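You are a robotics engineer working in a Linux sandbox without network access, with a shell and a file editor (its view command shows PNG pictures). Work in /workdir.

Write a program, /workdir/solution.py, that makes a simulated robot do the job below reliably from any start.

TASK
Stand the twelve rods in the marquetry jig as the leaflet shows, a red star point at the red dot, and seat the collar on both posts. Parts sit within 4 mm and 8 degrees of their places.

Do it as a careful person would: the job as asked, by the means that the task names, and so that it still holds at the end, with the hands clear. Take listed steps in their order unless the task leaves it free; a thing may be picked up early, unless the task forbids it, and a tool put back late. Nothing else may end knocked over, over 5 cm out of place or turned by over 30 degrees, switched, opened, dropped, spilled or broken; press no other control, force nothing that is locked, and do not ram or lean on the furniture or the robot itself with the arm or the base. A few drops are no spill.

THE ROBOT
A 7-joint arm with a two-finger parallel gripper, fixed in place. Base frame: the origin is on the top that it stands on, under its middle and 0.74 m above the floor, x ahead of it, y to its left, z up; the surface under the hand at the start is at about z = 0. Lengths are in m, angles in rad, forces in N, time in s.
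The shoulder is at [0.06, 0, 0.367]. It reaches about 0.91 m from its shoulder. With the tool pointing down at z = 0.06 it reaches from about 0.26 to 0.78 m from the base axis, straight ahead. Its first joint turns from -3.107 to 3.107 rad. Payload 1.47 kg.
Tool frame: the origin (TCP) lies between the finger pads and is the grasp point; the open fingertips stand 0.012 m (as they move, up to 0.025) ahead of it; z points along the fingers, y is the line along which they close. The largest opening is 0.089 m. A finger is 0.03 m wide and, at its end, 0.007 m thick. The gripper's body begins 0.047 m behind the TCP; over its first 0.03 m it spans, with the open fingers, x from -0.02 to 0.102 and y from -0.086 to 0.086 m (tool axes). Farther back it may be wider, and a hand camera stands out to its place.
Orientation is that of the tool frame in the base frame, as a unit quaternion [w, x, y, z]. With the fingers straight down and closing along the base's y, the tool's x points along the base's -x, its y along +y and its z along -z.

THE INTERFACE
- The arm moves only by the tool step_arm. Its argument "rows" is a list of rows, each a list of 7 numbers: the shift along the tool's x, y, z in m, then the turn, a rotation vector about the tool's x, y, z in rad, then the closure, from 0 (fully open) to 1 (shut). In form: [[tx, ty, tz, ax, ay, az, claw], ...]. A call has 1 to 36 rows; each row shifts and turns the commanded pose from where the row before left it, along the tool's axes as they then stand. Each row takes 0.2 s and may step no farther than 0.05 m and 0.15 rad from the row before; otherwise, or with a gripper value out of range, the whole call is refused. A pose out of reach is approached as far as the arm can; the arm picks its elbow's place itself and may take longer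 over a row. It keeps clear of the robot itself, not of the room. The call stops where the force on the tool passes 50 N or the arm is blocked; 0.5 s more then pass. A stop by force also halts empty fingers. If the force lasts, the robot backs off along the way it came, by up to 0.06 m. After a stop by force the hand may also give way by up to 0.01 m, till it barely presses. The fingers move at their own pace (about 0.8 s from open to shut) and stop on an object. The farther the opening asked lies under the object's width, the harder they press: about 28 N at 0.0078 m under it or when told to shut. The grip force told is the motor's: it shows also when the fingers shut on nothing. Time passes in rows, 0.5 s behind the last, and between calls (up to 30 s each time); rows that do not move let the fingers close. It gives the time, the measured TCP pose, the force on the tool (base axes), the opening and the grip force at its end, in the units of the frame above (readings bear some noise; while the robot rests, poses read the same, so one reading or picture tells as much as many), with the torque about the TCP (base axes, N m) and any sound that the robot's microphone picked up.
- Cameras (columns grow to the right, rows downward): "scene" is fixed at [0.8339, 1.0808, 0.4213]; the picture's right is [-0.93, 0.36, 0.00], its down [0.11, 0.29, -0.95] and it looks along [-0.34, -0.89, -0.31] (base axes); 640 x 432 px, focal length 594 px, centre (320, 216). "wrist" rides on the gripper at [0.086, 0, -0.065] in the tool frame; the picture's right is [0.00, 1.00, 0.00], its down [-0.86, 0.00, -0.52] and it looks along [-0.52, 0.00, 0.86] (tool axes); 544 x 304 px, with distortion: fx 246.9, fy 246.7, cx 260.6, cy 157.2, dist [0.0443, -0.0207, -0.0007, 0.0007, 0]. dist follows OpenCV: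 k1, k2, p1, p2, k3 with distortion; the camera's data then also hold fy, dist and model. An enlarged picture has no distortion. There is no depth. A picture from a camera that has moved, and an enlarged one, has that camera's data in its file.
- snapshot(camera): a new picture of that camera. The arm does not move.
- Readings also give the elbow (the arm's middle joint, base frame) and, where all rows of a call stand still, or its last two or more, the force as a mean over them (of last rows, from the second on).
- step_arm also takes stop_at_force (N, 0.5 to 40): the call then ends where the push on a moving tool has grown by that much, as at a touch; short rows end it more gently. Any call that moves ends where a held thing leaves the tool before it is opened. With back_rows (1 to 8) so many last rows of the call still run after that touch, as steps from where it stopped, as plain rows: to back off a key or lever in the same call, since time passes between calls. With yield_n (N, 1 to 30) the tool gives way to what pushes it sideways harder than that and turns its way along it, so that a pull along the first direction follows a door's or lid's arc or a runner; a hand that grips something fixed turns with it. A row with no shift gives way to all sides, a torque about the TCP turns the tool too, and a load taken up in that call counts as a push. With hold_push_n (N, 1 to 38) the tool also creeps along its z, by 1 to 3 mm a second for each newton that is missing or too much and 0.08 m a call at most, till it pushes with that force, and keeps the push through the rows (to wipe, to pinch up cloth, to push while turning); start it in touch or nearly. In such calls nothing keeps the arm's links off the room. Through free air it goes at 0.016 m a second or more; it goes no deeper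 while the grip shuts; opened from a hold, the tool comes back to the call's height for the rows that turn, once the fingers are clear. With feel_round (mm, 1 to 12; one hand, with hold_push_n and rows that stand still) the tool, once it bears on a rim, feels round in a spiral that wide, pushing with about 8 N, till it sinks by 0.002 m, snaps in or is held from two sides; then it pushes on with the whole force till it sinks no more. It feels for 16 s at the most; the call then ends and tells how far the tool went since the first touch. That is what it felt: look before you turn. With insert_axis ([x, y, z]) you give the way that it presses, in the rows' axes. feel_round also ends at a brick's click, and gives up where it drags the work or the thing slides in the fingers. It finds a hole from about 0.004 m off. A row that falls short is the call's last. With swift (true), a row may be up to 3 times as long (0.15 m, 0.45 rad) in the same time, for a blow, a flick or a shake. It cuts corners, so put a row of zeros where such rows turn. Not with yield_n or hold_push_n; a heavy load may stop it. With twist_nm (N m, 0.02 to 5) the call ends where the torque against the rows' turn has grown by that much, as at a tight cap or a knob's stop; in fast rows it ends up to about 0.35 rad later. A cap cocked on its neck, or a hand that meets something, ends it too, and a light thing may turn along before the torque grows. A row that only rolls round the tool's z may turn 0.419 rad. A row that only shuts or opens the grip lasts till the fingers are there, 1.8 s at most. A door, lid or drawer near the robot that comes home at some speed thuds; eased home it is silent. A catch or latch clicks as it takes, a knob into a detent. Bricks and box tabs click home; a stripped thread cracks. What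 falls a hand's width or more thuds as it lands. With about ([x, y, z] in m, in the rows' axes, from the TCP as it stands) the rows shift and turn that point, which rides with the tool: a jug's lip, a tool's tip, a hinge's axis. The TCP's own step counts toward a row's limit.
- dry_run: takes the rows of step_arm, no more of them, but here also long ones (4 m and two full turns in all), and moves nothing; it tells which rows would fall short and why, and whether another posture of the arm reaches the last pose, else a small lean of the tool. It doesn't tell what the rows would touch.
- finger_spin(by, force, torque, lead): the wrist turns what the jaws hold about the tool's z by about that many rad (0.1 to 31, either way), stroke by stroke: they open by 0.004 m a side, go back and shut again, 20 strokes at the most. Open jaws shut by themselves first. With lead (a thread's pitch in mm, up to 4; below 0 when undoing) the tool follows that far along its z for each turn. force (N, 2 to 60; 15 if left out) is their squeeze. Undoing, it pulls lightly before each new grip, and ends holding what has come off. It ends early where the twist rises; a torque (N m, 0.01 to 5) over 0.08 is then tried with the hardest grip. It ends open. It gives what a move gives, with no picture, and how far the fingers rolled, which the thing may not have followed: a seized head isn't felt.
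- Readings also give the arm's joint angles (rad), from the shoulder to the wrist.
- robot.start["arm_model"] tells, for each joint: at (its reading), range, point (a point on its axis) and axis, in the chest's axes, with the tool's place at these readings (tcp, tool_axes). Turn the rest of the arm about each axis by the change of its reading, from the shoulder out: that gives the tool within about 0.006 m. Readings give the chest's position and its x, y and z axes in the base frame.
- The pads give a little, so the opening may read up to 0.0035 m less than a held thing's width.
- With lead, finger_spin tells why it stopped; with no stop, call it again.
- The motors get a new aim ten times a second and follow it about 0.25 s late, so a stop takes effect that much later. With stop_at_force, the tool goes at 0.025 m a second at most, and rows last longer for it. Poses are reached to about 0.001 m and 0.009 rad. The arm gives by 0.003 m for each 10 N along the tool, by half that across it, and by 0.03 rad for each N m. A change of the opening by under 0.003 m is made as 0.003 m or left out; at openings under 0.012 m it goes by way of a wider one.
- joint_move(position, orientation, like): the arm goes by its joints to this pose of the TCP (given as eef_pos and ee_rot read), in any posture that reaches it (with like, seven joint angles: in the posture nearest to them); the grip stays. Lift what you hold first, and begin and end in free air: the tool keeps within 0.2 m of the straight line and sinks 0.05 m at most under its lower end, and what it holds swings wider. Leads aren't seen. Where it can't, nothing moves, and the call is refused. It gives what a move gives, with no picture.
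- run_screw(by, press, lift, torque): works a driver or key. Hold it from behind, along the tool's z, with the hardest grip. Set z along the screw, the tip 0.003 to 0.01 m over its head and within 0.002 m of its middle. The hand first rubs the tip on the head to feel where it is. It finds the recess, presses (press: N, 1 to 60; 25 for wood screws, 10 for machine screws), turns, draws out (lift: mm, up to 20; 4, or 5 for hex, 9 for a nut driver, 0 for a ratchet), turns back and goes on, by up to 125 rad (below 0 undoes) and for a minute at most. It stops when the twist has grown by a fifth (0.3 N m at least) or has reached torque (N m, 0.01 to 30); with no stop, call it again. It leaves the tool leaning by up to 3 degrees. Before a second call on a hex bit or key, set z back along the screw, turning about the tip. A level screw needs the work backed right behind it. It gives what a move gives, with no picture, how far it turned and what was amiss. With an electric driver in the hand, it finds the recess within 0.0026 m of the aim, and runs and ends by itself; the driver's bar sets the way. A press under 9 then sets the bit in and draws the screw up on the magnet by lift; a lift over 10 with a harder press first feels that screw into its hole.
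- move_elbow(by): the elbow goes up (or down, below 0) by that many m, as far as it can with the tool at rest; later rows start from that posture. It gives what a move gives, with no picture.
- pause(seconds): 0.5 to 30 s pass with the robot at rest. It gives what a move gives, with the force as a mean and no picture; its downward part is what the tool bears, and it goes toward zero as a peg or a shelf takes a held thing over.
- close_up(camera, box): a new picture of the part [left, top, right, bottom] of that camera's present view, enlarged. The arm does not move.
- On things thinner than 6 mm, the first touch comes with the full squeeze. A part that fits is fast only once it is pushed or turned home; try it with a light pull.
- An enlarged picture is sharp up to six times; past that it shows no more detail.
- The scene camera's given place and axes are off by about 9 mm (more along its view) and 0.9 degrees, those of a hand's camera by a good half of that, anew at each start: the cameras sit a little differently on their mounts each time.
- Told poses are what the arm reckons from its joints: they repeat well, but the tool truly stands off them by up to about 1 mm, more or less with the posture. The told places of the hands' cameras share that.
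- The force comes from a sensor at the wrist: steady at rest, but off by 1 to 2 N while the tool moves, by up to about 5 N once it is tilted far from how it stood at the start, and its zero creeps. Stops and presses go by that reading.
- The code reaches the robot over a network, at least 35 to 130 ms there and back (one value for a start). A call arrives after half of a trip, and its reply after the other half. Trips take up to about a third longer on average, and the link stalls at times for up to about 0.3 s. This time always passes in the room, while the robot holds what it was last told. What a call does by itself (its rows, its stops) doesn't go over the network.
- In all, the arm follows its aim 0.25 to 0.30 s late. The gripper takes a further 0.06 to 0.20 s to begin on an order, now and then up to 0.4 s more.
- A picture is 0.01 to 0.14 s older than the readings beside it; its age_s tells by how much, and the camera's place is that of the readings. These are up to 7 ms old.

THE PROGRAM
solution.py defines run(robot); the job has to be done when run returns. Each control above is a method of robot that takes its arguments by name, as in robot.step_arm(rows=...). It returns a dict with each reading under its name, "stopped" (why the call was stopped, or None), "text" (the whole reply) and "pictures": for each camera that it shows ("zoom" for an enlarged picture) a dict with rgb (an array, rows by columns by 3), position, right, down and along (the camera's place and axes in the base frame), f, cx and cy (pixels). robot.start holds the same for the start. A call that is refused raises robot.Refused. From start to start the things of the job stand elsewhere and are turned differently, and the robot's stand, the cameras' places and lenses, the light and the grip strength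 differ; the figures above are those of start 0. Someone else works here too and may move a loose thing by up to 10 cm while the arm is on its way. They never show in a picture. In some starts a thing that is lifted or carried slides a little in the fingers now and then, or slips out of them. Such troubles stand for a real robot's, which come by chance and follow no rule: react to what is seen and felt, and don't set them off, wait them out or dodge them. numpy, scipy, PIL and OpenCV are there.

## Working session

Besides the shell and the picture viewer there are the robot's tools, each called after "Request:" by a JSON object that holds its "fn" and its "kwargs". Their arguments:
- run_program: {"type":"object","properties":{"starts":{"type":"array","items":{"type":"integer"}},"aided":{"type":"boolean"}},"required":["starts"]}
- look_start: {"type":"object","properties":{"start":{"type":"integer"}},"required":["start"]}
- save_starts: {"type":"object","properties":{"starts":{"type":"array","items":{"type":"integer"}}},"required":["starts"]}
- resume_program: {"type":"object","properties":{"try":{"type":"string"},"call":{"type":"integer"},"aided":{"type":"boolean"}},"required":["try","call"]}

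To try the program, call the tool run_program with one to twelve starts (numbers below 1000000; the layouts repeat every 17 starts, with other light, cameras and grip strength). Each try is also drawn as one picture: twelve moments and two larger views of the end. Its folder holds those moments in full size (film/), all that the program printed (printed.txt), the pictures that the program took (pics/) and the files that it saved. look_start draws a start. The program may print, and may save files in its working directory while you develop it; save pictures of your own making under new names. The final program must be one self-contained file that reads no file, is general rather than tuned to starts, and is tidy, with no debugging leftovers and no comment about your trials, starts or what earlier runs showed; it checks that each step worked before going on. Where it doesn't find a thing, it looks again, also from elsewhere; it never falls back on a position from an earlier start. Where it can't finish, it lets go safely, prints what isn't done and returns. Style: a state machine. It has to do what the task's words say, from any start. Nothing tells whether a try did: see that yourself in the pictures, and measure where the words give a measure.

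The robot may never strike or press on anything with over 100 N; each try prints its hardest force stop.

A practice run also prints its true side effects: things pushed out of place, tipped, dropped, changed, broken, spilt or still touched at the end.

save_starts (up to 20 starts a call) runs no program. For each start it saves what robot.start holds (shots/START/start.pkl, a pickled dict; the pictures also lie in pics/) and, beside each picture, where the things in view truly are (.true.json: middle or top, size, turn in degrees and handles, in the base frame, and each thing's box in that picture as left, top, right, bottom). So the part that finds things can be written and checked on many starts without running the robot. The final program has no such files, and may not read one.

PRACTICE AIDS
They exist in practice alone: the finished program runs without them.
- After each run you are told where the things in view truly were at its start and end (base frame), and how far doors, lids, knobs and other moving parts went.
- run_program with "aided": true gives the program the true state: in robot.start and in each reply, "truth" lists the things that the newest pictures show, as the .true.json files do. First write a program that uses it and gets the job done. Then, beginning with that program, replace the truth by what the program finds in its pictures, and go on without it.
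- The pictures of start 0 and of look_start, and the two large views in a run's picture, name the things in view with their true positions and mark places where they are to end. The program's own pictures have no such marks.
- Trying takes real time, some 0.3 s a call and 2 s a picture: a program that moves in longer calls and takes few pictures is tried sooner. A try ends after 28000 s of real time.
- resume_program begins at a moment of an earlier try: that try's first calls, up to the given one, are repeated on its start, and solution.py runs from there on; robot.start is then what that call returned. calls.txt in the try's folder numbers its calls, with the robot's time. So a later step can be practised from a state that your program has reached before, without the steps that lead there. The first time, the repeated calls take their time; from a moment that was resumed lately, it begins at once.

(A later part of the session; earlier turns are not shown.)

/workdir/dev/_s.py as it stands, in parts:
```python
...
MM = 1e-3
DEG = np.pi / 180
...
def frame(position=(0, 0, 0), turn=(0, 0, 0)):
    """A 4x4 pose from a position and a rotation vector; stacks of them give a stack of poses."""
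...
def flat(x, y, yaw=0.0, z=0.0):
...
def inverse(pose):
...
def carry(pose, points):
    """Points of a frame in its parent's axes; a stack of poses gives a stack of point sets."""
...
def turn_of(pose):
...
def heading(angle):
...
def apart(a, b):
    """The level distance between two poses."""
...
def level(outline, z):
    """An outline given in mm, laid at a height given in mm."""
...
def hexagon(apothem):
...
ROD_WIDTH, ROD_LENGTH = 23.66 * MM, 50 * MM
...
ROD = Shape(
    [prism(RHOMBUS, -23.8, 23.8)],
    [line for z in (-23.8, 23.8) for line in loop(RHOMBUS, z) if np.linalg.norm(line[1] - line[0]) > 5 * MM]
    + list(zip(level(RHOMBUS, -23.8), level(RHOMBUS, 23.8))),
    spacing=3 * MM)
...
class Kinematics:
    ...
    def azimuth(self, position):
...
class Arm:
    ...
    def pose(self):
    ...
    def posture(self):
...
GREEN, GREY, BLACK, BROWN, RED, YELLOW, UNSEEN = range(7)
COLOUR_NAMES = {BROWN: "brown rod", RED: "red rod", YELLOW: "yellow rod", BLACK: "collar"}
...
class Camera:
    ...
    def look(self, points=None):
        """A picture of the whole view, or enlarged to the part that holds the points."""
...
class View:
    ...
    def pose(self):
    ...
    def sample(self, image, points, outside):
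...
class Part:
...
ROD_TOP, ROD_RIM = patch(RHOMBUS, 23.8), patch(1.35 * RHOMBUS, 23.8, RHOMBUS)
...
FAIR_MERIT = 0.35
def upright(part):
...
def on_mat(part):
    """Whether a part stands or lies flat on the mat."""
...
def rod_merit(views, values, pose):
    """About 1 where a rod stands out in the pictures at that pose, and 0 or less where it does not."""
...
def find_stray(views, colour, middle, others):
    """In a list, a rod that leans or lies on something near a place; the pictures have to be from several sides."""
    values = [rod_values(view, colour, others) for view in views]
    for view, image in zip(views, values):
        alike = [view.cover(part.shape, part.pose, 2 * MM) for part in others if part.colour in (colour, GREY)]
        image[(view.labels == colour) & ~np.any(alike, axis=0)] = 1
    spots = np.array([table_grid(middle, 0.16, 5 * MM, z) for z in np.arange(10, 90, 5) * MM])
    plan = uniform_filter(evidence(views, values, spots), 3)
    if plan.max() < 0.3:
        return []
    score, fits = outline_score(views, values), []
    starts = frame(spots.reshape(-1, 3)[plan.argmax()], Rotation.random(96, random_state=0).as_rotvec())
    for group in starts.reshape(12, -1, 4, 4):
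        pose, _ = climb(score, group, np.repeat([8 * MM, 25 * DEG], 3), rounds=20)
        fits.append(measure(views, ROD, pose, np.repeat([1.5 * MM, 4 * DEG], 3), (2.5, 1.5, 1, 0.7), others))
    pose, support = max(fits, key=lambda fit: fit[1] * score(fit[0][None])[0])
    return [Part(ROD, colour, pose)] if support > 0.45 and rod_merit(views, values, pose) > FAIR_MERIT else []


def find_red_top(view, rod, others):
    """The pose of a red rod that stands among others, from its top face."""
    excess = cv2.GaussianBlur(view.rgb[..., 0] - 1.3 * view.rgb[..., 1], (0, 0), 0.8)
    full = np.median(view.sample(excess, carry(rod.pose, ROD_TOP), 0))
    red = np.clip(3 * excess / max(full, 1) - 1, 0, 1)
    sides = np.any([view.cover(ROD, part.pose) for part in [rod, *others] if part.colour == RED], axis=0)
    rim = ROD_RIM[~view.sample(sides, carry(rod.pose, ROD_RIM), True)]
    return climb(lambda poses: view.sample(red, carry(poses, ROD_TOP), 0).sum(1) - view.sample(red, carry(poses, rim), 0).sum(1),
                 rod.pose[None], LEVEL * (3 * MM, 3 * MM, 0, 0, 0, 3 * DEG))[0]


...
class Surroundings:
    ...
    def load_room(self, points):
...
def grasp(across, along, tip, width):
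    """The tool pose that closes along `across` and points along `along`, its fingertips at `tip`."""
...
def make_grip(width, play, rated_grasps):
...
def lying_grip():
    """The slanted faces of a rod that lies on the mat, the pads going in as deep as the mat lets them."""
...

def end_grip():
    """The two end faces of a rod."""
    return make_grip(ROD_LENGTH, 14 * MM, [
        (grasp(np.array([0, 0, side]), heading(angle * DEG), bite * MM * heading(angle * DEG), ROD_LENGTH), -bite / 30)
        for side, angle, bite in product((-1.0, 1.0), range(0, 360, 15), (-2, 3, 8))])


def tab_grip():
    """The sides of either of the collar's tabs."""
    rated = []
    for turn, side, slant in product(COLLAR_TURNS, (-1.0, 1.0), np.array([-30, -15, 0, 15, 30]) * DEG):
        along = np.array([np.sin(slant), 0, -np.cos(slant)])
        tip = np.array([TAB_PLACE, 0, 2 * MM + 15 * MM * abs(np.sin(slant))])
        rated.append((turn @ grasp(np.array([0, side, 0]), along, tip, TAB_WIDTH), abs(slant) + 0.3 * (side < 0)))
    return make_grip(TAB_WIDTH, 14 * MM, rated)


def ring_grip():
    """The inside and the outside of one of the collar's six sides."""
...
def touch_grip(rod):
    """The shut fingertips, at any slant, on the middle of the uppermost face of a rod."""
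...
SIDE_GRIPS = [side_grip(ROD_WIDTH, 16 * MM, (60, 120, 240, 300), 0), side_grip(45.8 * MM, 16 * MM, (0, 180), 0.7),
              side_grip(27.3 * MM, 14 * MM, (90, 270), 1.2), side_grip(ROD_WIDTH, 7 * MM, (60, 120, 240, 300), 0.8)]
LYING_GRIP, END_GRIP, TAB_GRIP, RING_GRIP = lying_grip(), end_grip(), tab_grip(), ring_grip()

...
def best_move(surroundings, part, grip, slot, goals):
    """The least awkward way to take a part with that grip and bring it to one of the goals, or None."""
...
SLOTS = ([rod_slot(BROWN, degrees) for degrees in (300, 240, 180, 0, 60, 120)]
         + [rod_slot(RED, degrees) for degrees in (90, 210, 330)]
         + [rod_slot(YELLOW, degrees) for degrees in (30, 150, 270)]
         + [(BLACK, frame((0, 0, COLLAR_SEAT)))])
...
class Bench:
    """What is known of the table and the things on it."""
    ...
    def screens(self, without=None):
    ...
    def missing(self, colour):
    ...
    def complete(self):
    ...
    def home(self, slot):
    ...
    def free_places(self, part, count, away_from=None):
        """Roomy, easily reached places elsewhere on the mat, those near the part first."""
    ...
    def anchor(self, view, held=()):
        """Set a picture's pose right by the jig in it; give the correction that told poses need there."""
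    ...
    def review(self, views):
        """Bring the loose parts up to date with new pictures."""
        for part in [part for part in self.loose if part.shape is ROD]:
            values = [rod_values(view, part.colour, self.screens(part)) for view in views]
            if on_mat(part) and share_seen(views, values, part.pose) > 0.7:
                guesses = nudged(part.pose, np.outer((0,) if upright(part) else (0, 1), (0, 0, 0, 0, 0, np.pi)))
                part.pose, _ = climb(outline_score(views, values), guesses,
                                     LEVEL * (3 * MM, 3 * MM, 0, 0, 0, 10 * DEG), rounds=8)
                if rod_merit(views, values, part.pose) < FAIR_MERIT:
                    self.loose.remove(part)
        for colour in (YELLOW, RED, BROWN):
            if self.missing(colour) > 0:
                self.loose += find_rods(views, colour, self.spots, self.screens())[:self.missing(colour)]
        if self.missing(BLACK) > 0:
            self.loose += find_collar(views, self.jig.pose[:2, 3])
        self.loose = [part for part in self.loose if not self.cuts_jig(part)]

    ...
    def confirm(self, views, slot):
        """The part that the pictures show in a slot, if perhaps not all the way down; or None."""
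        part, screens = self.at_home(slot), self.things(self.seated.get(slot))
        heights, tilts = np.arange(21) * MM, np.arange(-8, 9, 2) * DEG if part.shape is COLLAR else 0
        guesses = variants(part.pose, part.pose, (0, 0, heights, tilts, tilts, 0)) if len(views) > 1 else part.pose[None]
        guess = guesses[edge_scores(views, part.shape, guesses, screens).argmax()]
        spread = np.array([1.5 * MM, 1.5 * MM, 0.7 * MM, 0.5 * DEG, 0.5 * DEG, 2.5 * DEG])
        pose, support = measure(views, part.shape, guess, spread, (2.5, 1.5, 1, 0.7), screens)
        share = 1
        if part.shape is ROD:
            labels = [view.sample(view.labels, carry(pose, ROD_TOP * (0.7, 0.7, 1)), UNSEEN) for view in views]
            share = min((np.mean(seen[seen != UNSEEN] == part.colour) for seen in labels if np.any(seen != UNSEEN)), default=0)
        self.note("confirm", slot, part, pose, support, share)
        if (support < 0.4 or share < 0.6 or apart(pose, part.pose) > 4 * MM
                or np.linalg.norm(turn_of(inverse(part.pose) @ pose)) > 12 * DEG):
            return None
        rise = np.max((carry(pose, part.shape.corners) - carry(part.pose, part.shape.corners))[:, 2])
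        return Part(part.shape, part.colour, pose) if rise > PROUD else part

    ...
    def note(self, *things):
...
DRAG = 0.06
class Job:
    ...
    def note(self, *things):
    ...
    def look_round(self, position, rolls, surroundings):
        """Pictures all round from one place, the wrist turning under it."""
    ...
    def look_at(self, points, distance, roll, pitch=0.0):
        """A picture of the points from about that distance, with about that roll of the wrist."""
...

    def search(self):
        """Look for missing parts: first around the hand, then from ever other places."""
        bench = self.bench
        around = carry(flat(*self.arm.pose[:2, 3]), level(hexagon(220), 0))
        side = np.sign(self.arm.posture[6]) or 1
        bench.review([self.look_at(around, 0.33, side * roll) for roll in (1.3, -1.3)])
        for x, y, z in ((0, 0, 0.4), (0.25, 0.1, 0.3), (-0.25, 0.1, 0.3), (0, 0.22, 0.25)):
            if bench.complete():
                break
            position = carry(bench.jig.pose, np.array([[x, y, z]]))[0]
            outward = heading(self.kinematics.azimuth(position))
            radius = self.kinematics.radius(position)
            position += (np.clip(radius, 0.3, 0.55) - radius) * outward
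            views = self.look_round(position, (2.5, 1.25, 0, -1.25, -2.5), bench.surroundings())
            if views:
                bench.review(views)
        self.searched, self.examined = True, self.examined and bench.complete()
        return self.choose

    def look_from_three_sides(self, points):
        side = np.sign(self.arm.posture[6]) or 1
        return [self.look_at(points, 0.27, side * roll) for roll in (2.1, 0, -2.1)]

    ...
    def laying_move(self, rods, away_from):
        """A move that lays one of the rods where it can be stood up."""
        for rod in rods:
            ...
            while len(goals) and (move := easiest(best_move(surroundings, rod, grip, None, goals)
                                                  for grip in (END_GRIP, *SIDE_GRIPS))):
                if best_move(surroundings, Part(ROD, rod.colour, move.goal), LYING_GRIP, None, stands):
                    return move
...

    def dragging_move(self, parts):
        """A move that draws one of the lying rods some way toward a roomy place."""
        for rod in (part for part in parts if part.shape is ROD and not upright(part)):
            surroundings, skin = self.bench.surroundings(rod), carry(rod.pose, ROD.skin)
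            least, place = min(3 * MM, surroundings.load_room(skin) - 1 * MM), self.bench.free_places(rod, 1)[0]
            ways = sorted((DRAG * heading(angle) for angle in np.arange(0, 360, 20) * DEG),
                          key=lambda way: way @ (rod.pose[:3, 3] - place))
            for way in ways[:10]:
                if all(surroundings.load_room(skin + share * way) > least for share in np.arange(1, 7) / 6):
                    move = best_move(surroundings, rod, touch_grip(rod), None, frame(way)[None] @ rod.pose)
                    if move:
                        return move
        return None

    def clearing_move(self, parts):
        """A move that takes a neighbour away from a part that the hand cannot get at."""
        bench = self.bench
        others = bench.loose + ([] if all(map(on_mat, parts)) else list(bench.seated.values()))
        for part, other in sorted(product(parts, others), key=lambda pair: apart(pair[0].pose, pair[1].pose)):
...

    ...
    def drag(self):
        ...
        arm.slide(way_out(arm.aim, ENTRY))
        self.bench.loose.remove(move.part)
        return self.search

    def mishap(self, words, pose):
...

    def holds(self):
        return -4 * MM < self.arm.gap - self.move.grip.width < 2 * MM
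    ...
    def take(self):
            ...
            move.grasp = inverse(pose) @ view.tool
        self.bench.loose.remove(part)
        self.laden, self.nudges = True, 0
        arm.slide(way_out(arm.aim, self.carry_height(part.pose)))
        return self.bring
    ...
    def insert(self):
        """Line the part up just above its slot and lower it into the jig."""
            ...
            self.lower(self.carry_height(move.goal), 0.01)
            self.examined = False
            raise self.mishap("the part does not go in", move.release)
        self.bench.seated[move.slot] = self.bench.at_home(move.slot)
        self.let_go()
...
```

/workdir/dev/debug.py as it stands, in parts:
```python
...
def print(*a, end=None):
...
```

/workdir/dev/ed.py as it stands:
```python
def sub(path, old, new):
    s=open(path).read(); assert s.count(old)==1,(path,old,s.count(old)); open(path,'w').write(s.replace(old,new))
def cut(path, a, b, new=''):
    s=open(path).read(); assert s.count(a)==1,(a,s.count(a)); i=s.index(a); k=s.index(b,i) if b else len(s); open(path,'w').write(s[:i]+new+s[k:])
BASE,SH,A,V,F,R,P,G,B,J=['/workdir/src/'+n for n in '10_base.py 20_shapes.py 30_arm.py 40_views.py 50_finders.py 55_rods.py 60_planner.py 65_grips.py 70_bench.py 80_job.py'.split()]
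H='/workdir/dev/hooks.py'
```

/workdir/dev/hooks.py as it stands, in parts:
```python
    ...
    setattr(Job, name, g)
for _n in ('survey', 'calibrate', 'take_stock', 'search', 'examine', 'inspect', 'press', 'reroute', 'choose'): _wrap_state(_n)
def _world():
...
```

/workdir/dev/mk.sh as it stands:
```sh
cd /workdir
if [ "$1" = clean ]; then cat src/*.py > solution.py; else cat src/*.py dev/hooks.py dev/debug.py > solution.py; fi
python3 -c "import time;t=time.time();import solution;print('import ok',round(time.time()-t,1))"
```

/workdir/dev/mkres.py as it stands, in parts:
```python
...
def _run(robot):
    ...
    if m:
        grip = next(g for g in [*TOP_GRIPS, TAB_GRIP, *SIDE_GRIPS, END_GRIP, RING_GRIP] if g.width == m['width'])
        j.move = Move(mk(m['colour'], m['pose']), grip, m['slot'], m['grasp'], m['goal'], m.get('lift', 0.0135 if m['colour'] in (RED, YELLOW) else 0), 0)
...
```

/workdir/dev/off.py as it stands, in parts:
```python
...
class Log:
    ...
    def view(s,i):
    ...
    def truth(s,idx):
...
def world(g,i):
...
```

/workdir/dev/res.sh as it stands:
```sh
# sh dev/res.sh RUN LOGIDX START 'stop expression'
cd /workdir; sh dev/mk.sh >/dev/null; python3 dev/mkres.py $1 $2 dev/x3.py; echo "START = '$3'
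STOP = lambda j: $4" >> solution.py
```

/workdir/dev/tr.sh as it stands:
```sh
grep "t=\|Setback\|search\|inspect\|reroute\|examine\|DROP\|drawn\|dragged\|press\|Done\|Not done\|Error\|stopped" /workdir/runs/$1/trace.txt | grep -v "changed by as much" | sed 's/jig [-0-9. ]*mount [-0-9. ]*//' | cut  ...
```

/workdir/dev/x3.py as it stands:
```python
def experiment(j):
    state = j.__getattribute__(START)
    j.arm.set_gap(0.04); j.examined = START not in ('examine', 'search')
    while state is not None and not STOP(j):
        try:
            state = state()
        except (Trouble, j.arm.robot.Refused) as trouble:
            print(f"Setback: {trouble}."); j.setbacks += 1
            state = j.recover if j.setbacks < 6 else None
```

View /workdir/dev/z.png

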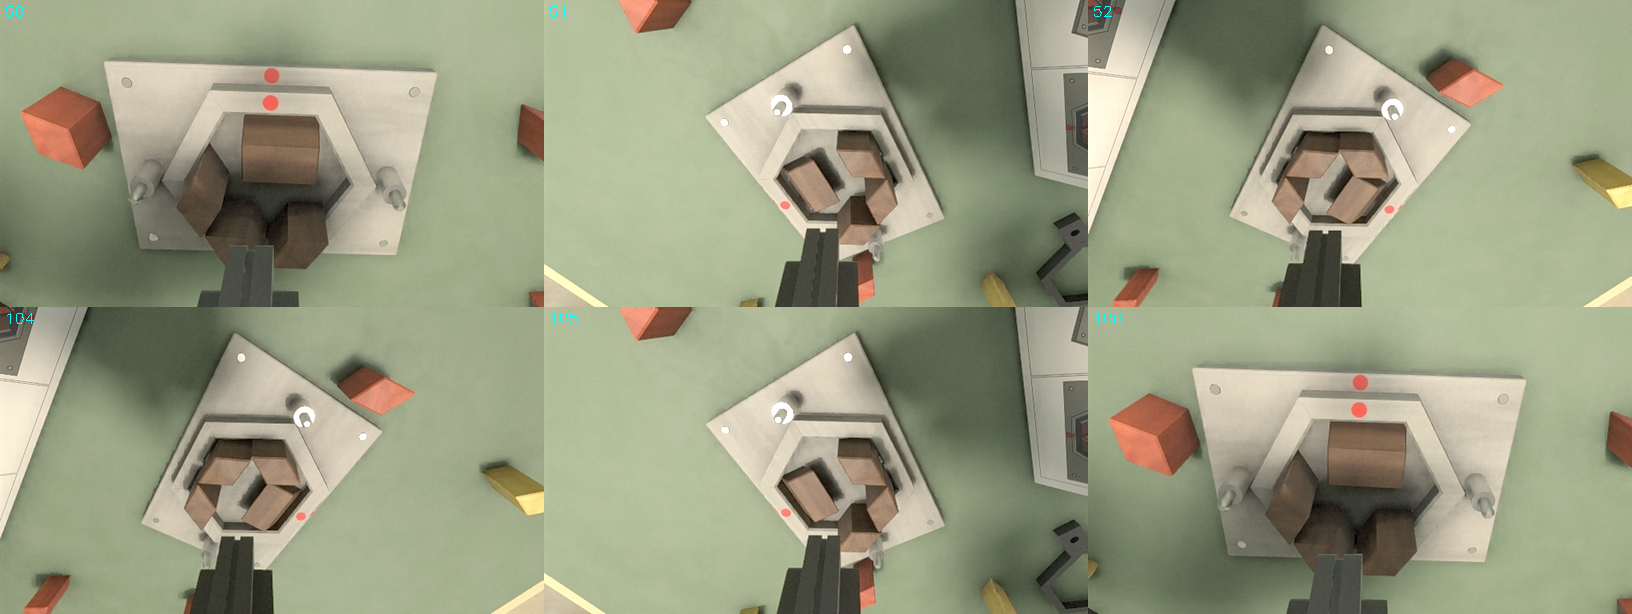

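```bash
cd /workdir/dev && cat > t33.py <<'E'
from off import *
rows=[]
Bench.note=lambda s,what,slot,part,pose,sup,share: rows.append((slot,pose,sup,share))
out=[]
for run in sys.argv[1:]:
    g=Log(run);L=g.L
    I=[i for i,l in enumerate(L) if l['tag'].endswith('examine') ]
    for i in I[2::3][:6]:
        b,m=world(g,i);V=[g.view(k) for k in (i-2,i-1,i)];T=g.truth([i-2,i-1,i])
        for v in V: b.anchor(v)
        for s in range(12):
            t=[t for t in T if COLOUR_NAMES[SLOTS[s][0]].split()[0] in t['name'] and np.linalg.norm(np.array(t['centre'])-b.home(s)[:3,3])<.007]
            b.confirm(V,s);_,pose,sup,share=rows[-1]
            e=(pose[:3,3]-t[0]['centre'])*1e3 if t else np.zeros(3)
            out.append((len(t)>0,sup,share,*e,s))
            if (t and (sup<.5 or share<.85 or np.abs(e).max()>2)) or (not t and share>.3): print(run,i,s,len(t),f'{sup:.2f} {share:.2f}',e.round(1))
    del g
out=np.array(out);p=out[out[:,0]>0];print(len(p),np.percentile(p[:,1],[0,5,50]),np.percentile(p[:,2],[0,5,50]),p[:,3:6].std(0));p=out[out[:,0]==0];print(len(p),np.percentile(p[:,1],[50,95,100]),np.percentile(p[:,2],[50,95,100]))
E
python3 t33.py 026_start2 026_start0 028_start0 024_start4 024_start3 024_start13 021_start1 021_start6 021_start10 | tail -50
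```

```text
026_start2 130 6 1 0.74 1.00 [0.6 1.  2.1]
026_start2 178 6 1 0.59 1.00 [0.8 1.4 2.6]
026_start2 178 7 1 0.64 1.00 [-0.  -0.2  2.5]
026_start0 63 1 1 0.43 1.00 [ 2.4 -1.1 -0.2]
026_start0 72 1 1 0.46 1.00 [ 1.1 -1.2 -0.5]
026_start0 83 1 1 0.45 1.00 [ 1.4 -0.5  0. ]
026_start0 92 1 1 0.43 1.00 [ 2.3 -1.   0.1]
026_start0 101 1 1 0.44 1.00 [ 2.2 -0.9  0.1]
028_start0 52 1 1 0.39 1.00 [ 1.2 -0.8  0.4]
028_start0 52 5 0 0.30 0.37 [0. 0. 0.]
028_start0 79 0 1 0.48 1.00 [ 0.2 -0.3  2.9]
028_start0 79 1 1 0.40 1.00 [ 1.5 -1.1  0.5]
028_start0 79 5 0 0.35 0.41 [0. 0. 0.]
028_start0 106 0 1 0.44 1.00 [ 0.3 -0.3  2.9]
028_start0 106 1 1 0.35 1.00 [ 1.6 -1.2  0.5]
028_start0 106 5 0 0.40 0.41 [0. 0. 0.]
024_start4 129 6 1 0.65 1.00 [2.5 0.1 2.2]
024_start4 129 7 1 0.57 1.00 [-1.9 -1.8  3.6]
024_start4 138 6 1 0.69 1.00 [1.9 0.4 3.2]
024_start4 138 7 1 0.53 1.00 [-2.1 -3.   3.6]
024_start4 147 7 1 0.54 1.00 [-2.2 -2.8  3.2]
024_start4 147 8 1 0.65 1.00 [0.6 1.  2.2]
024_start4 156 7 1 0.55 1.00 [-1.5 -3.2  3.6]
024_start4 165 7 1 0.43 0.98 [-3.5 -3.7  3.1]
024_start3 106 6 1 0.93 1.00 [-0.3  0.2  2.4]
024_start3 106 7 1 0.81 1.00 [0.6 0.8 3.5]
024_start3 106 8 1 0.73 1.00 [-0.1  1.   2.2]
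024_start3 116 4 1 0.70 1.00 [ 0.  -0.2  2.4]
024_start3 116 6 1 0.96 1.00 [-0.   0.3  2.3]
024_start3 116 7 1 0.80 1.00 [0.6 0.8 3.5]
024_start3 116 8 1 0.83 1.00 [-0.2  0.8  2.1]
024_start13 106 6 1 0.79 1.00 [-0.1 -0.5  2.6]
024_start13 106 7 1 0.71 1.00 [ 0.2 -0.4  2.6]
024_start13 106 8 1 0.79 1.00 [0.3 0.6 2.4]
024_start13 116 6 1 0.78 1.00 [-0.1 -0.4  2.6]
024_start13 116 7 1 0.81 1.00 [ 0.4 -0.4  2.6]
024_start13 116 8 1 0.74 1.00 [0.2 0.7 2.3]
168 [0.35  0.455 0.742] [0.978 1.    1.   ] [0.838 0.854 0.995]
144 [0.319 0.564 0.778] [0.    0.    0.411]
```

```bash
cd /workdir && python3 - <<'E'
import sys;sys.path.insert(0,'dev')
from ed import *
cut(B,"        share = 1\n","        rise = np.max(",'''        share = min(top_share(view, pose, part.colour) for view in views) if part.shape is ROD else 1
        self.note("confirm", slot, part, pose, support, share)
        if (support < (0.25 if part.shape is ROD else 0.4) or share < 0.7 or apart(pose, part.pose) > 4 * MM
                or np.linalg.norm(turn_of(inverse(part.pose) @ pose)) > 12 * DEG):
            return None
''')
sub(R,"def find_red_top(",'''def top_share(view, pose, colour):
    """The share of an upright rod's top that has the colour, of what the picture shows of it."""
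    labels = view.sample(view.labels, carry(pose, ROD_TOP * (0.7, 0.7, 1)), UNSEEN)
    return (np.sum(labels == colour) + 1) / (np.sum(labels != UNSEEN) + 1)


def find_red_top(''')
sub(B,'''            if self.missing(colour) > 0:
                self.loose += find_stray(views, colour, place, self.screens())
''','''            while self.missing(colour) > 0 and (stray := find_stray(views, colour, place, self.screens())):
                self.loose.append(stray)
''')
sub(R,'"""In a list, a rod that leans or lies on something near a place; the pictures have to be from several sides."""','"""A rod that leans or lies on something near a place, or None; the pictures have to be from several sides."""')
sub(R,"    if plan.max() < 0.3:\n        return []","    if plan.max() < 0.3:\n        return None")
sub(R,"return [Part(ROD, colour, pose)] if support > 0.45 and rod_merit(views, values, pose) > FAIR_MERIT else []","return Part(ROD, colour, pose) if support > 0.45 and rod_merit(views, values, pose) > FAIR_MERIT else None")
cut(G,"def end_grip():","def tab_grip(",'''def end_grip(play):
    """The two end faces of a rod."""
    return make_grip(ROD_LENGTH, play, [
        (grasp(np.array([0, 0, side]), heading(angle * DEG), bite * MM * heading(angle * DEG), ROD_LENGTH), -bite / 15)
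        for side, angle, bite in product((-1.0, 1.0), range(0, 360, 10), (-5.5, -2, 3, 8))])


''')
sub(G,"LYING_GRIP, END_GRIP, TAB_GRIP, RING_GRIP = lying_grip(), end_grip(), tab_grip(), ring_grip()","END_GRIPS = [end_grip(14 * MM), end_grip(6 * MM)]\nLYING_GRIP, TAB_GRIP, RING_GRIP = lying_grip(), tab_grip(), ring_grip()")
sub(J,"for grip in (END_GRIP, *SIDE_GRIPS))):","for grip in END_GRIPS + SIDE_GRIPS)):")
cut(J,"    def search(self):","    def look_from_three_sides(",'''    def glance(self):
        """Look for a missing part around the hand."""
        around = carry(flat(*self.arm.pose[:2, 3]), level(hexagon(220), 0))
        side = np.sign(self.arm.posture[6]) or 1
        self.bench.review([self.look_at(around, 0.33, side * roll) for roll in (1.3, -1.3)])
        self.examined = self.examined and self.bench.complete()
        return self.choose

    def search(self):
        """Look for missing parts from ever other places."""
        bench, self.searched = self.bench, True
        for place in np.array([(0, 0, 0.4), (0.25, 0.1, 0.3), (-0.25, 0.1, 0.3), (0, 0.22, 0.25)]):
            position = carry(bench.jig.pose, place[None])[0] + 0.03 * heading(2 * self.moves)
            radius = self.kinematics.radius(position)
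            position += (np.clip(radius, 0.3, 0.55) - radius) * heading(self.kinematics.azimuth(position))
            views = self.look_round(position, (2.5, 1.25, 0, -1.25, -2.5), bench.surroundings())
            if views:
                bench.review(views)
            if bench.complete():
                break
        return self.choose

''')
sub(J,'''        self.bench.loose.remove(move.part)
        return self.search
''','''        self.lose_sight()
        return self.glance
''')
sub(J,'''        self.bench.loose.remove(part)
        self.laden, self.nudges = True, 0
''','''        self.lose_sight()
        self.laden, self.nudges = True, 0
''')
sub(J,'''    def holds(self):''','''    def lose_sight(self):
        """Forget where the part lay; if that was on the jig, the jig needs another look."""
        self.bench.loose.remove(self.move.part)
        self.examined = self.examined and on_mat(self.move.part)

    def holds(self):''')
sub(J,'''            self.examined = False
        return self.search
''','''            self.examined = False
        return self.glance
''')
cut(J,"    def dragging_move(","    def clearing_move(",'''    def dragging_move(self, parts):
        """A move that draws one of the lying rods some way toward a roomy place."""
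        bench = self.bench
        for rod in parts:
            if rod.shape is not ROD or upright(rod) or apart(rod.pose, bench.jig.pose) < 0.06:
                continue
            surroundings, skin, place = bench.surroundings(rod), carry(rod.pose, ROD.skin), bench.free_places(rod, 1)[0]
            least = min(3 * MM, surroundings.load_room(skin) - 1 * MM)
            ways = sorted((DRAG * heading(angle) for angle in np.arange(0, 360, 20) * DEG),
                          key=lambda way: way @ (rod.pose[:3, 3] - place))
            for way in ways[:10]:
                rooms = [surroundings.load_room(skin + share * way) for share in np.arange(1, 7) / 6]
                if min(rooms) > least and rooms[-1] > 4 * MM and (
                        move := best_move(surroundings, rod, touch_grip(rod), None, frame(way)[None] @ rod.pose)):
                    return move
        return None

''')
sub(H,"'take_stock', 'search',","'take_stock', 'glance', 'search',")
E
sed -i 's/\*SIDE_GRIPS, END_GRIP, RING_GRIP/*SIDE_GRIPS, *END_GRIPS, RING_GRIP/' dev/mkres.py; sed -i 's/search\\|inspect/search\\|glance\\|inspect/' dev/tr.sh; sed -i "s/('examine', 'search')/('examine', 'glance')/" dev/x3.py;  sh dev/res.sh 026_start0 59 glance "len(j.bench.seated) == 5 or SPY.n > 260"
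```

```text
resume at call 209 209:look_at/search/g
```

Request:
{"fn": "resume_program", "kwargs": {"try": "026_start0", "call": 209, "aided": true}}

```text
start 0: the program ran to its end; ended at 652 s after 262 calls; force stops 0; side effects: none; picture: runs/029_start0/film.png
truly, at the start (base frame, m): red marquetry rod middle [0.611, 0.288, 0.025], turned 178.0 degrees; yellow marquetry rod middle [0.261, 0.191, 0.025], turned 151.0 degrees; red marquetry rod middle [0.781, 0.219, 0.025], turned -160.0 degrees; yellow marquetry rod middle [0.741, 0.449, 0.025], turned -90.0 degrees; red marquetry rod middle [0.39, 0.067, 0.025], turned -8.0 degrees; yellow marquetry rod middle [0.399, -0.107, 0.025], turned -146.0 degrees; brown marquetry rod middle [0.511, 0.347, 0.025], turned -91.0 degrees; brown marquetry rod middle [0.68, 0.171, 0.025], turned 169.0 degrees; brown marquetry rod middle [0.66, 0.343, 0.025], turned -31.0 degrees; brown marquetry rod middle [0.411, 0.211, 0.025], turned -150.0 degrees; brown marquetry rod middle [0.189, 0.062, 0.025], turned -92.0 degrees; brown marquetry rod middle [0.385, -0.037, 0.025], turned -150.0 degrees; clamping collar middle [0.461, -0.212, 0.007], turned -124.0 degrees
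truly, at the end (base frame, m): 
Setback: the held thing left the tool; the commanded pose is now the measured one.
Setback: the held thing left the tool; the commanded pose is now the measured one.
{'] t=': 10, 'caught': 0, 'search:': 0, 'inspect:': 0, 'examine:': 5, 'press:': 0, 'reroute:': 1, 'drawn': 0} real 267 s, cpu 30 s
```

```bash
cd /workdir && sh dev/tr.sh 029_start0 220
```

```text
[6] glance: missing [1, 0, 0, 0] seated 3 log 2
[12] examine: missing [0, 0, 0, 0] seated 3 log 5 STRAY 0.514 0.136 0.024 tilt 89 | true-own -0.6 -0.5 -0.0 yaw -0.5 tilt 90
[12] t=284 slot None brown rod at 0.546 0.120 0.037 tilt 0 -> 0.425 0.411 0.025 w 24/40 lean 0/0 effort 0.7
[35] examine: missing [0, 0, 0, 0] seated 2 log 10 STRAY 0.513 0.136 0.024 tilt 90 | true-own -0.2 -0.1 0.0 yaw 0.7 tilt 90
[35] t=326 slot None brown rod at 0.516 0.090 0.037 tilt 0 -> 0.285 -0.309 0.025 w 24/40 lean 0/0 effort 0.7
[59] examine: missing [0, 0, 0, 0] seated 1 log 15 STRAY 0.513 0.136 0.024 tilt 89 | true-own -0.2 -0.2 0.1 yaw 1.2 tilt 90
[59] t=372 slot None brown rod at 0.513 0.136 0.024 tilt 89 -> 0.305 0.291 0.025 w 24/31 lean 35/70 effort 4.4
[80] examine: missing [0, 0, 0, 0] seated 1 log 20
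[80] t=411 slot 0 brown rod at 0.305 0.291 0.025 tilt 0 -> 0.546 0.120 0.037 w 24/40 lean 0/0 effort 0.0
   [90] joint_move stopped: the held thing left the tool; the commanded pose is now the  F [-0.8, -0.4, -0.1]
Setback: the held thing left the tool; the commanded pose is now the measured one.
[96] glance: missing [0, 0, 0, 0] seated 1 log 25
[96] t=436 slot 0 brown rod at 0.660 0.343 0.025 tilt 0 -> 0.546 0.120 0.037 w 24/40 lean 0/0 effort 0.0
[112] reroute: missing [1, 0, 0, 0] seated 1 log 31
[119] t=468 slot 0 brown rod at 0.385 0.271 0.025 tilt 0 -> 0.546 0.120 0.037 w 24/40 lean 0/0 effort -0.0
[152] t=502 slot 1 brown rod at 0.427 0.411 0.025 tilt 0 -> 0.516 0.090 0.037 w 24/40 lean 0/0 effort 1.9
[187] t=541 slot 3 brown rod at 0.285 -0.309 0.025 tilt 0 -> 0.535 0.160 0.037 w 24/40 lean 0/0 effort 0.3
   [202] joint_move stopped: the held thing left the tool; the commanded pose is now the  F [-0.1, 1.5, 0.0]
Setback: the held thing left the tool; the commanded pose is now the measured one.
[208] glance: missing [0, 0, 0, 0] seated 3 log 50
[214] examine: missing [0, 0, 0, 0] seated 3 log 53
[214] t=582 slot None brown rod at 0.336 -0.073 0.012 tilt 90 -> 0.365 0.251 0.025 w 24/31 lean 36/70 effort 2.7
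[230] t=610 slot 3 brown rod at 0.365 0.251 0.025 tilt 0 -> 0.535 0.160 0.037 w 24/40 lean 0/0 effort 0.3
```

```bash
cd /workdir && sh dev/mk.sh
rm -rf runs/026_start*/pics runs/02[5789]*/pics; du -sh runs
```

```text
import ok 0.8
1.7G	runs
```

Request:
{"fn": "run_program", "kwargs": {"starts": [5,7,8,9,11,12], "aided": true}}

```text
start 5: the program ran to its end; ended at 22 s after 26 calls; force stops 0; side effects: none; picture: runs/030_start5/film.png
truly, at the start (base frame, m): red marquetry rod middle [0.245, 0.531, 0.025], turned 168.0 degrees; yellow marquetry rod middle [0.174, 0.109, 0.025], turned -83.0 degrees; red marquetry rod middle [0.268, 0.619, 0.025], turned 83.0 degrees; yellow marquetry rod middle [0.173, 0.668, 0.025], turned -122.0 degrees; red marquetry rod middle [0.24, 0.217, 0.025], turned -50.0 degrees; yellow marquetry rod middle [0.284, 0.077, 0.025], turned -139.0 degrees; brown marquetry rod middle [0.124, 0.524, 0.025], turned -122.0 degrees; brown marquetry rod middle [0.313, 0.548, 0.025], turned 70.0 degrees; brown marquetry rod middle [0.358, 0.726, 0.025], turned -147.0 degrees; brown marquetry rod middle [0.101, 0.356, 0.025], turned 121.0 degrees; brown marquetry rod middle [0.335, 0.172, 0.025], turned -79.0 degrees; clamping collar middle [0.489, 0.073, 0.007], turned -100.0 degrees
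truly, at the end (base frame, m): red marquetry rod middle [0.245, 0.531, 0.025], turned 168.0 degrees; yellow marquetry rod middle [0.174, 0.109, 0.025], turned -83.0 degrees; red marquetry rod middle [0.268, 0.619, 0.025], turned 83.0 degrees; yellow marquetry rod middle [0.173, 0.668, 0.025], turned -122.0 degrees; red marquetry rod middle [0.24, 0.217, 0.025], turned -50.0 degrees; yellow marquetry rod middle [0.284, 0.077, 0.025], turned -139.0 degrees; brown marquetry rod middle [0.124, 0.524, 0.025], turned -122.0 degrees; brown marquetry rod middle [0.313, 0.548, 0.025], turned 70.0 degrees; brown marquetry rod middle [0.358, 0.726, 0.025], turned -147.0 degrees; brown marquetry rod middle [0.101, 0.356, 0.025], turned 121.0 degrees; brown marquetry rod middle [0.181, -0.023, 0.025], turned -57.0 degrees; brown marquetry rod middle [0.335, 0.172, 0.025], turned -79.0 degrees; clamping collar middle [0.489, 0.073, 0.007], turned -100.0 degrees
Setback: there is no room to look round.
Setback: there is no room to look round.
Setback: there is no room to look round.
Setback: there is no room to look round.
Setback: there is no room to look round.
Setback: there is no room to look round.
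Setback: there is no room to look round.
Not done: brown rod (step 1), brown rod (step 2), brown rod (step 3), brown rod (step 4), 
{'] t=': 0, 'caught': 0, 'search:': 0, 'inspect:': 0, 'examine:': 0, 'press:': 0, 'reroute:': 0, 'drawn': 0} real 13 s, cpu 1 s

start 7: the program ran to its end; ended at 1087 s after 790 calls; force stops 0; side effects: none; picture: runs/030_start7/film.png
truly, at the start (base frame, m): red marquetry rod middle [0.656, 0.218, 0.025], turned -40.0 degrees; yellow marquetry rod middle [0.267, 0.019, 0.025], turned 42.0 degrees; red marquetry rod middle [0.734, 0.312, 0.025], turned -163.0 degrees; yellow marquetry rod middle [0.609, 0.477, 0.025], turned 143.0 degrees; red marquetry rod middle [0.397, -0.004, 0.025], turned 17.0 degrees; yellow marquetry rod middle [0.238, -0.094, 0.025], turned -163.0 degrees; brown marquetry rod middle [0.62, 0.385, 0.025], turned 116.0 degrees; brown marquetry rod middle [0.625, 0.052, 0.025], turned -66.0 degrees; brown marquetry rod middle [0.787, 0.204, 0.025], turned -56.0 degrees; brown marquetry rod middle [0.365, 0.075, 0.025], turned 84.0 degrees; brown marquetry rod middle [0.309, -0.015, 0.025], turned -127.0 degrees; brown marquetry rod middle [0.48, -0.073, 0.025], turned -33.0 degrees; clamping collar middle [0.418, -0.214, 0.007], turned -128.0 degrees; leaflet middle [0.779, -0.046, 0.133], turned -137.0 degrees
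truly, at the end (base frame, m): red marquetry rod middle [0.499, 0.108, 0.037], turned 74.0 degrees; yellow marquetry rod middle [0.511, 0.153, 0.037], turned 75.0 degrees; red marquetry rod middle [0.529, 0.138, 0.037], turned -165.0 degrees; yellow marquetry rod middle [0.522, 0.113, 0.037], turned -45.0 degrees; red marquetry rod middle [0.487, 0.148, 0.037], turned 135.0 degrees; yellow marquetry rod middle [0.481, 0.125, 0.037], turned -164.0 degrees; brown marquetry rod middle [0.475, 0.101, 0.037], turned -45.0 degrees; brown marquetry rod middle [0.535, 0.161, 0.037], turned -45.0 degrees; brown marquetry rod middle [0.495, 0.172, 0.037], turned 15.0 degrees; brown marquetry rod middle [0.546, 0.12, 0.037], turned 75.0 degrees; brown marquetry rod middle [0.516, 0.09, 0.037], turned 15.0 degrees; brown marquetry rod middle [0.464, 0.142, 0.037], turned 75.0 degrees; clamping collar middle [0.505, 0.131, 0.045], turned 45.0 degrees; leaflet middle [0.779, -0.046, 0.133], turned -137.0 degrees
Setback: the part slipped out.
Setback: the part slipped out.
Setback: the part slipped out.
Setback: the part slipped out.
Setback: the part slipped out.
Done: twelve rods stand in the jig and the collar is seated.
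{'] t=': 32, 'caught': 1, 'search:': 0, 'inspect:': 1, 'examine:': 3, 'press:': 0, 'reroute:': 4, 'drawn': 1} real 808 s, cpu 83 s

start 8: the program ran to its end; ended at 956 s after 704 calls; force stops 0; side effects: none; picture: runs/030_start8/film.png
truly, at the start (base frame, m): red marquetry rod middle [0.413, 0.261, 0.025], turned -149.0 degrees; yellow marquetry rod middle [0.26, -0.045, 0.025], turned -34.0 degrees; red marquetry rod middle [0.545, 0.157, 0.025], turned 125.0 degrees; yellow marquetry rod middle [0.704, 0.256, 0.025], turned 96.0 degrees; red marquetry rod middle [0.542, -0.103, 0.025], turned -170.0 degrees; yellow marquetry rod middle [0.22, -0.229, 0.025], turned -160.0 degrees; brown marquetry rod middle [0.482, 0.34, 0.025], turned 55.0 degrees; brown marquetry rod middle [0.605, 0.024, 0.025], turned -172.0 degrees; brown marquetry rod middle [0.664, 0.168, 0.025], turned -94.0 degrees; brown marquetry rod middle [0.364, -0.076, 0.025], turned 146.0 degrees; brown marquetry rod middle [0.194, -0.164, 0.025], turned -138.0 degrees; brown marquetry rod middle [0.283, -0.123, 0.025], turned -134.0 degrees; clamping collar middle [0.362, -0.328, 0.007], turned -37.0 degrees
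truly, at the end (base frame, m): red marquetry rod middle [0.46, 0.067, 0.037], turned -164.0 degrees; yellow marquetry rod middle [0.451, 0.043, 0.037], turned -45.0 degrees; red marquetry rod middle [0.418, 0.077, 0.037], turned 134.0 degrees; yellow marquetry rod middle [0.441, 0.084, 0.037], turned 75.0 degrees; red marquetry rod middle [0.428, 0.036, 0.037], turned -106.0 degrees; yellow marquetry rod middle [0.41, 0.054, 0.037], turned 15.0 degrees; brown marquetry rod middle [0.395, 0.072, 0.037], turned -105.0 degrees; brown marquetry rod middle [0.475, 0.049, 0.037], turned -105.0 degrees; brown marquetry rod middle [0.405, 0.03, 0.037], turned -46.0 degrees; brown marquetry rod middle [0.464, 0.09, 0.037], turned -45.0 degrees; brown marquetry rod middle [0.425, 0.101, 0.037], turned 15.0 degrees; brown marquetry rod middle [0.446, 0.019, 0.037], turned -166.0 degrees; clamping collar middle [0.435, 0.06, 0.045], turned 45.0 degrees; leaflet middle [0.727, -0.141, 0.133], turned -137.0 degrees
Setback: the held thing left the tool; the commanded pose is now the measured one.
Setback: the held thing left the tool; the commanded pose is now the measured one.
Setback: the held thing left the tool; the commanded pose is now the measured one.
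Setback: the grip missed.
Setback: the grip missed.
Setback: the grip missed.
Done: twelve rods stand in the jig and the collar is seated.
{'] t=': 26, 'caught': 1, 'search:': 0, 'inspect:': 1, 'examine:': 6, 'press:': 0, 'reroute:': 2, 'drawn': 2} real 699 s, cpu 62 s

start 9: the program ran to its end; ended at 786 s after 615 calls; force stops 0; side effects: none; picture: runs/030_start9/film.png
truly, at the start (base frame, m): red marquetry rod middle [0.49, 0.347, 0.025], turned 172.0 degrees; yellow marquetry rod middle [0.264, 0.115, 0.025], turned -116.0 degrees; red marquetry rod middle [0.59, 0.351, 0.025], turned -61.0 degrees; yellow marquetry rod middle [0.721, 0.485, 0.025], turned -180.0 degrees; red marquetry rod middle [0.446, 0.052, 0.025], turned 17.0 degrees; yellow marquetry rod middle [0.184, -0.017, 0.025], turned -148.0 degrees; brown marquetry rod middle [0.416, 0.443, 0.025], turned 7.0 degrees; brown marquetry rod middle [0.667, 0.192, 0.025], turned 11.0 degrees; brown marquetry rod middle [0.643, 0.412, 0.025], turned -19.0 degrees; brown marquetry rod middle [0.344, 0.094, 0.025], turned 46.0 degrees; brown marquetry rod middle [0.166, 0.174, 0.025], turned -97.0 degrees; brown marquetry rod middle [0.315, -0.057, 0.025], turned -113.0 degrees; clamping collar middle [0.393, -0.225, 0.007], turned -47.0 degrees; leaflet middle [0.671, -0.036, 0.133], turned -135.0 degrees
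truly, at the end (base frame, m): red marquetry rod middle [0.428, 0.177, 0.037], turned 75.0 degrees; yellow marquetry rod middle [0.441, 0.225, 0.037], turned -106.0 degrees; red marquetry rod middle [0.459, 0.208, 0.037], turned -166.0 degrees; yellow marquetry rod middle [0.45, 0.185, 0.037], turned 135.0 degrees; red marquetry rod middle [0.417, 0.219, 0.037], turned -45.0 degrees; yellow marquetry rod middle [0.412, 0.195, 0.037], turned 17.0 degrees; brown marquetry rod middle [0.446, 0.161, 0.037], turned -165.0 degrees; brown marquetry rod middle [0.424, 0.242, 0.037], turned 15.0 degrees; brown marquetry rod middle [0.465, 0.231, 0.037], turned 136.0 degrees; brown marquetry rod middle [0.476, 0.191, 0.037], turned 75.0 degrees; brown marquetry rod middle [0.394, 0.213, 0.037], turned -105.0 degrees; brown marquetry rod middle [0.405, 0.172, 0.037], turned -45.0 degrees; clamping collar middle [0.393, -0.225, 0.007], turned -48.0 degrees; leaflet middle [0.671, -0.036, 0.133], turned -135.0 degrees
Setback: there is no free way for the arm.
Setback: there is no free way for the arm.
Setback: there is no free way for the arm.
Setback: there is no free way for the arm.
Setback: there is no free way for the arm.
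Setback: there is no free way for the arm.
Setback: there is no free way for the arm.
Not done: collar (step 13).
{'] t=': 20, 'caught': 14, 'search:': 0, 'inspect:': 1, 'examine:': 1, 'press:': 0, 'reroute:': 25, 'drawn': 2} real 620 s, cpu 61 s

start 11: the program ran to its end; ended at 986 s after 683 calls; force stops 0; side effects: none; picture: runs/030_start11/film.png
truly, at the start (base frame, m): red marquetry rod middle [0.483, 0.294, 0.025], turned -9.0 degrees; yellow marquetry rod middle [0.248, 0.122, 0.025], turned -37.0 degrees; red marquetry rod middle [0.72, 0.159, 0.025], turned -78.0 degrees; yellow marquetry rod middle [0.693, 0.306, 0.025], turned 76.0 degrees; red marquetry rod middle [0.561, 0.063, 0.025], turned -165.0 degrees; yellow marquetry rod middle [0.254, -0.145, 0.025], turned -135.0 degrees; brown marquetry rod middle [0.565, 0.349, 0.025], turned -110.0 degrees; brown marquetry rod middle [0.578, 0.254, 0.025], turned -164.0 degrees; brown marquetry rod middle [0.81, 0.204, 0.025], turned 32.0 degrees; brown marquetry rod middle [0.352, 0.083, 0.025], turned 90.0 degrees; brown marquetry rod middle [0.197, -0.019, 0.025], turned -111.0 degrees; brown marquetry rod middle [0.379, -0.053, 0.025], turned 36.0 degrees; clamping collar middle [0.384, -0.198, 0.007], turned -142.0 degrees
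truly, at the end (base frame, m): red marquetry rod middle [0.499, 0.106, 0.037], turned 75.0 degrees; yellow marquetry rod middle [0.481, 0.124, 0.037], turned -166.0 degrees; red marquetry rod middle [0.529, 0.137, 0.037], turned 17.0 degrees; yellow marquetry rod middle [0.512, 0.153, 0.037], turned 76.0 degrees; red marquetry rod middle [0.488, 0.149, 0.037], turned -46.0 degrees; yellow marquetry rod middle [0.521, 0.113, 0.037], turned 135.0 degrees; brown marquetry rod middle [0.535, 0.16, 0.037], turned -44.0 degrees; brown marquetry rod middle [0.517, 0.09, 0.037], turned 15.0 degrees; brown marquetry rod middle [0.495, 0.172, 0.037], turned -165.0 degrees; brown marquetry rod middle [0.546, 0.119, 0.037], turned 75.0 degrees; brown marquetry rod middle [0.464, 0.142, 0.037], turned -105.0 degrees; brown marquetry rod middle [0.475, 0.101, 0.037], turned 135.0 degrees; clamping collar middle [0.505, 0.131, 0.045], turned -135.0 degrees; leaflet middle [0.806, -0.03, 0.133], turned -143.0 degrees
Setback: the held thing left the tool; the commanded pose is now the measured one.
Setback: the part slipped out.
Setback: the held thing left the tool; the commanded pose is now the measured one.
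Done: twelve rods stand in the jig and the collar is seated.
{'] t=': 25, 'caught': 2, 'search:': 0, 'inspect:': 1, 'examine:': 4, 'press:': 0, 'reroute:': 1, 'drawn': 2} real 729 s, cpu 73 s

start 12: the program ran to its end; ended at 835 s after 613 calls; force stops 0; side effects: none; picture: runs/030_start12/film.png
truly, at the start (base frame, m): red marquetry rod middle [0.07, 0.442, 0.025], turned -128.0 degrees; yellow marquetry rod middle [0.171, 0.101, 0.025], turned 61.0 degrees; red marquetry rod middle [0.513, 0.602, 0.025], turned -76.0 degrees; yellow marquetry rod middle [0.2, 0.773, 0.025], turned 25.0 degrees; red marquetry rod middle [0.423, 0.273, 0.025], turned -63.0 degrees; yellow marquetry rod middle [0.246, -0.037, 0.025], turned -122.0 degrees; brown marquetry rod middle [0.282, 0.586, 0.025], turned -123.0 degrees; brown marquetry rod middle [0.249, 0.504, 0.025], turned -6.0 degrees; brown marquetry rod middle [0.335, 0.686, 0.025], turned 113.0 degrees; brown marquetry rod middle [0.254, 0.212, 0.025], turned 101.0 degrees; brown marquetry rod middle [0.173, 0.033, 0.025], turned -55.0 degrees; brown marquetry rod middle [0.305, 0.107, 0.025], turned 54.0 degrees; clamping collar middle [0.413, 0.031, 0.007], turned -90.0 degrees
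truly, at the end (base frame, m): red marquetry rod middle [0.278, 0.328, 0.037], turned 120.0 degrees; yellow marquetry rod middle [0.253, 0.37, 0.037], turned 120.0 degrees; red marquetry rod middle [0.278, 0.372, 0.037], turned -117.0 degrees; yellow marquetry rod middle [0.29, 0.35, 0.037], turned -1.0 degrees; red marquetry rod middle [0.239, 0.35, 0.037], turned 0.0 degrees; yellow marquetry rod middle [0.254, 0.331, 0.037], turned 59.0 degrees; brown marquetry rod middle [0.264, 0.308, 0.037], turned -1.0 degrees; brown marquetry rod middle [0.302, 0.329, 0.037], turned 60.0 degrees; brown marquetry rod middle [0.229, 0.329, 0.037], turned 120.0 degrees; brown marquetry rod middle [0.302, 0.371, 0.037], turned 120.0 degrees; brown marquetry rod middle [0.229, 0.371, 0.037], turned 60.0 degrees; brown marquetry rod middle [0.265, 0.392, 0.037], turned -179.0 degrees; clamping collar middle [0.265, 0.35, 0.045], turned -90.0 degrees; leaflet middle [0.597, 0.305, 0.133], turned -90.0 degrees
Done: twelve rods stand in the jig and the collar is seated.
{'] t=': 19, 'caught': 1, 'search:': 0, 'inspect:': 0, 'examine:': 2, 'press:': 0, 'reroute:': 0, 'drawn': 5} real 629 s, cpu 55 s
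```

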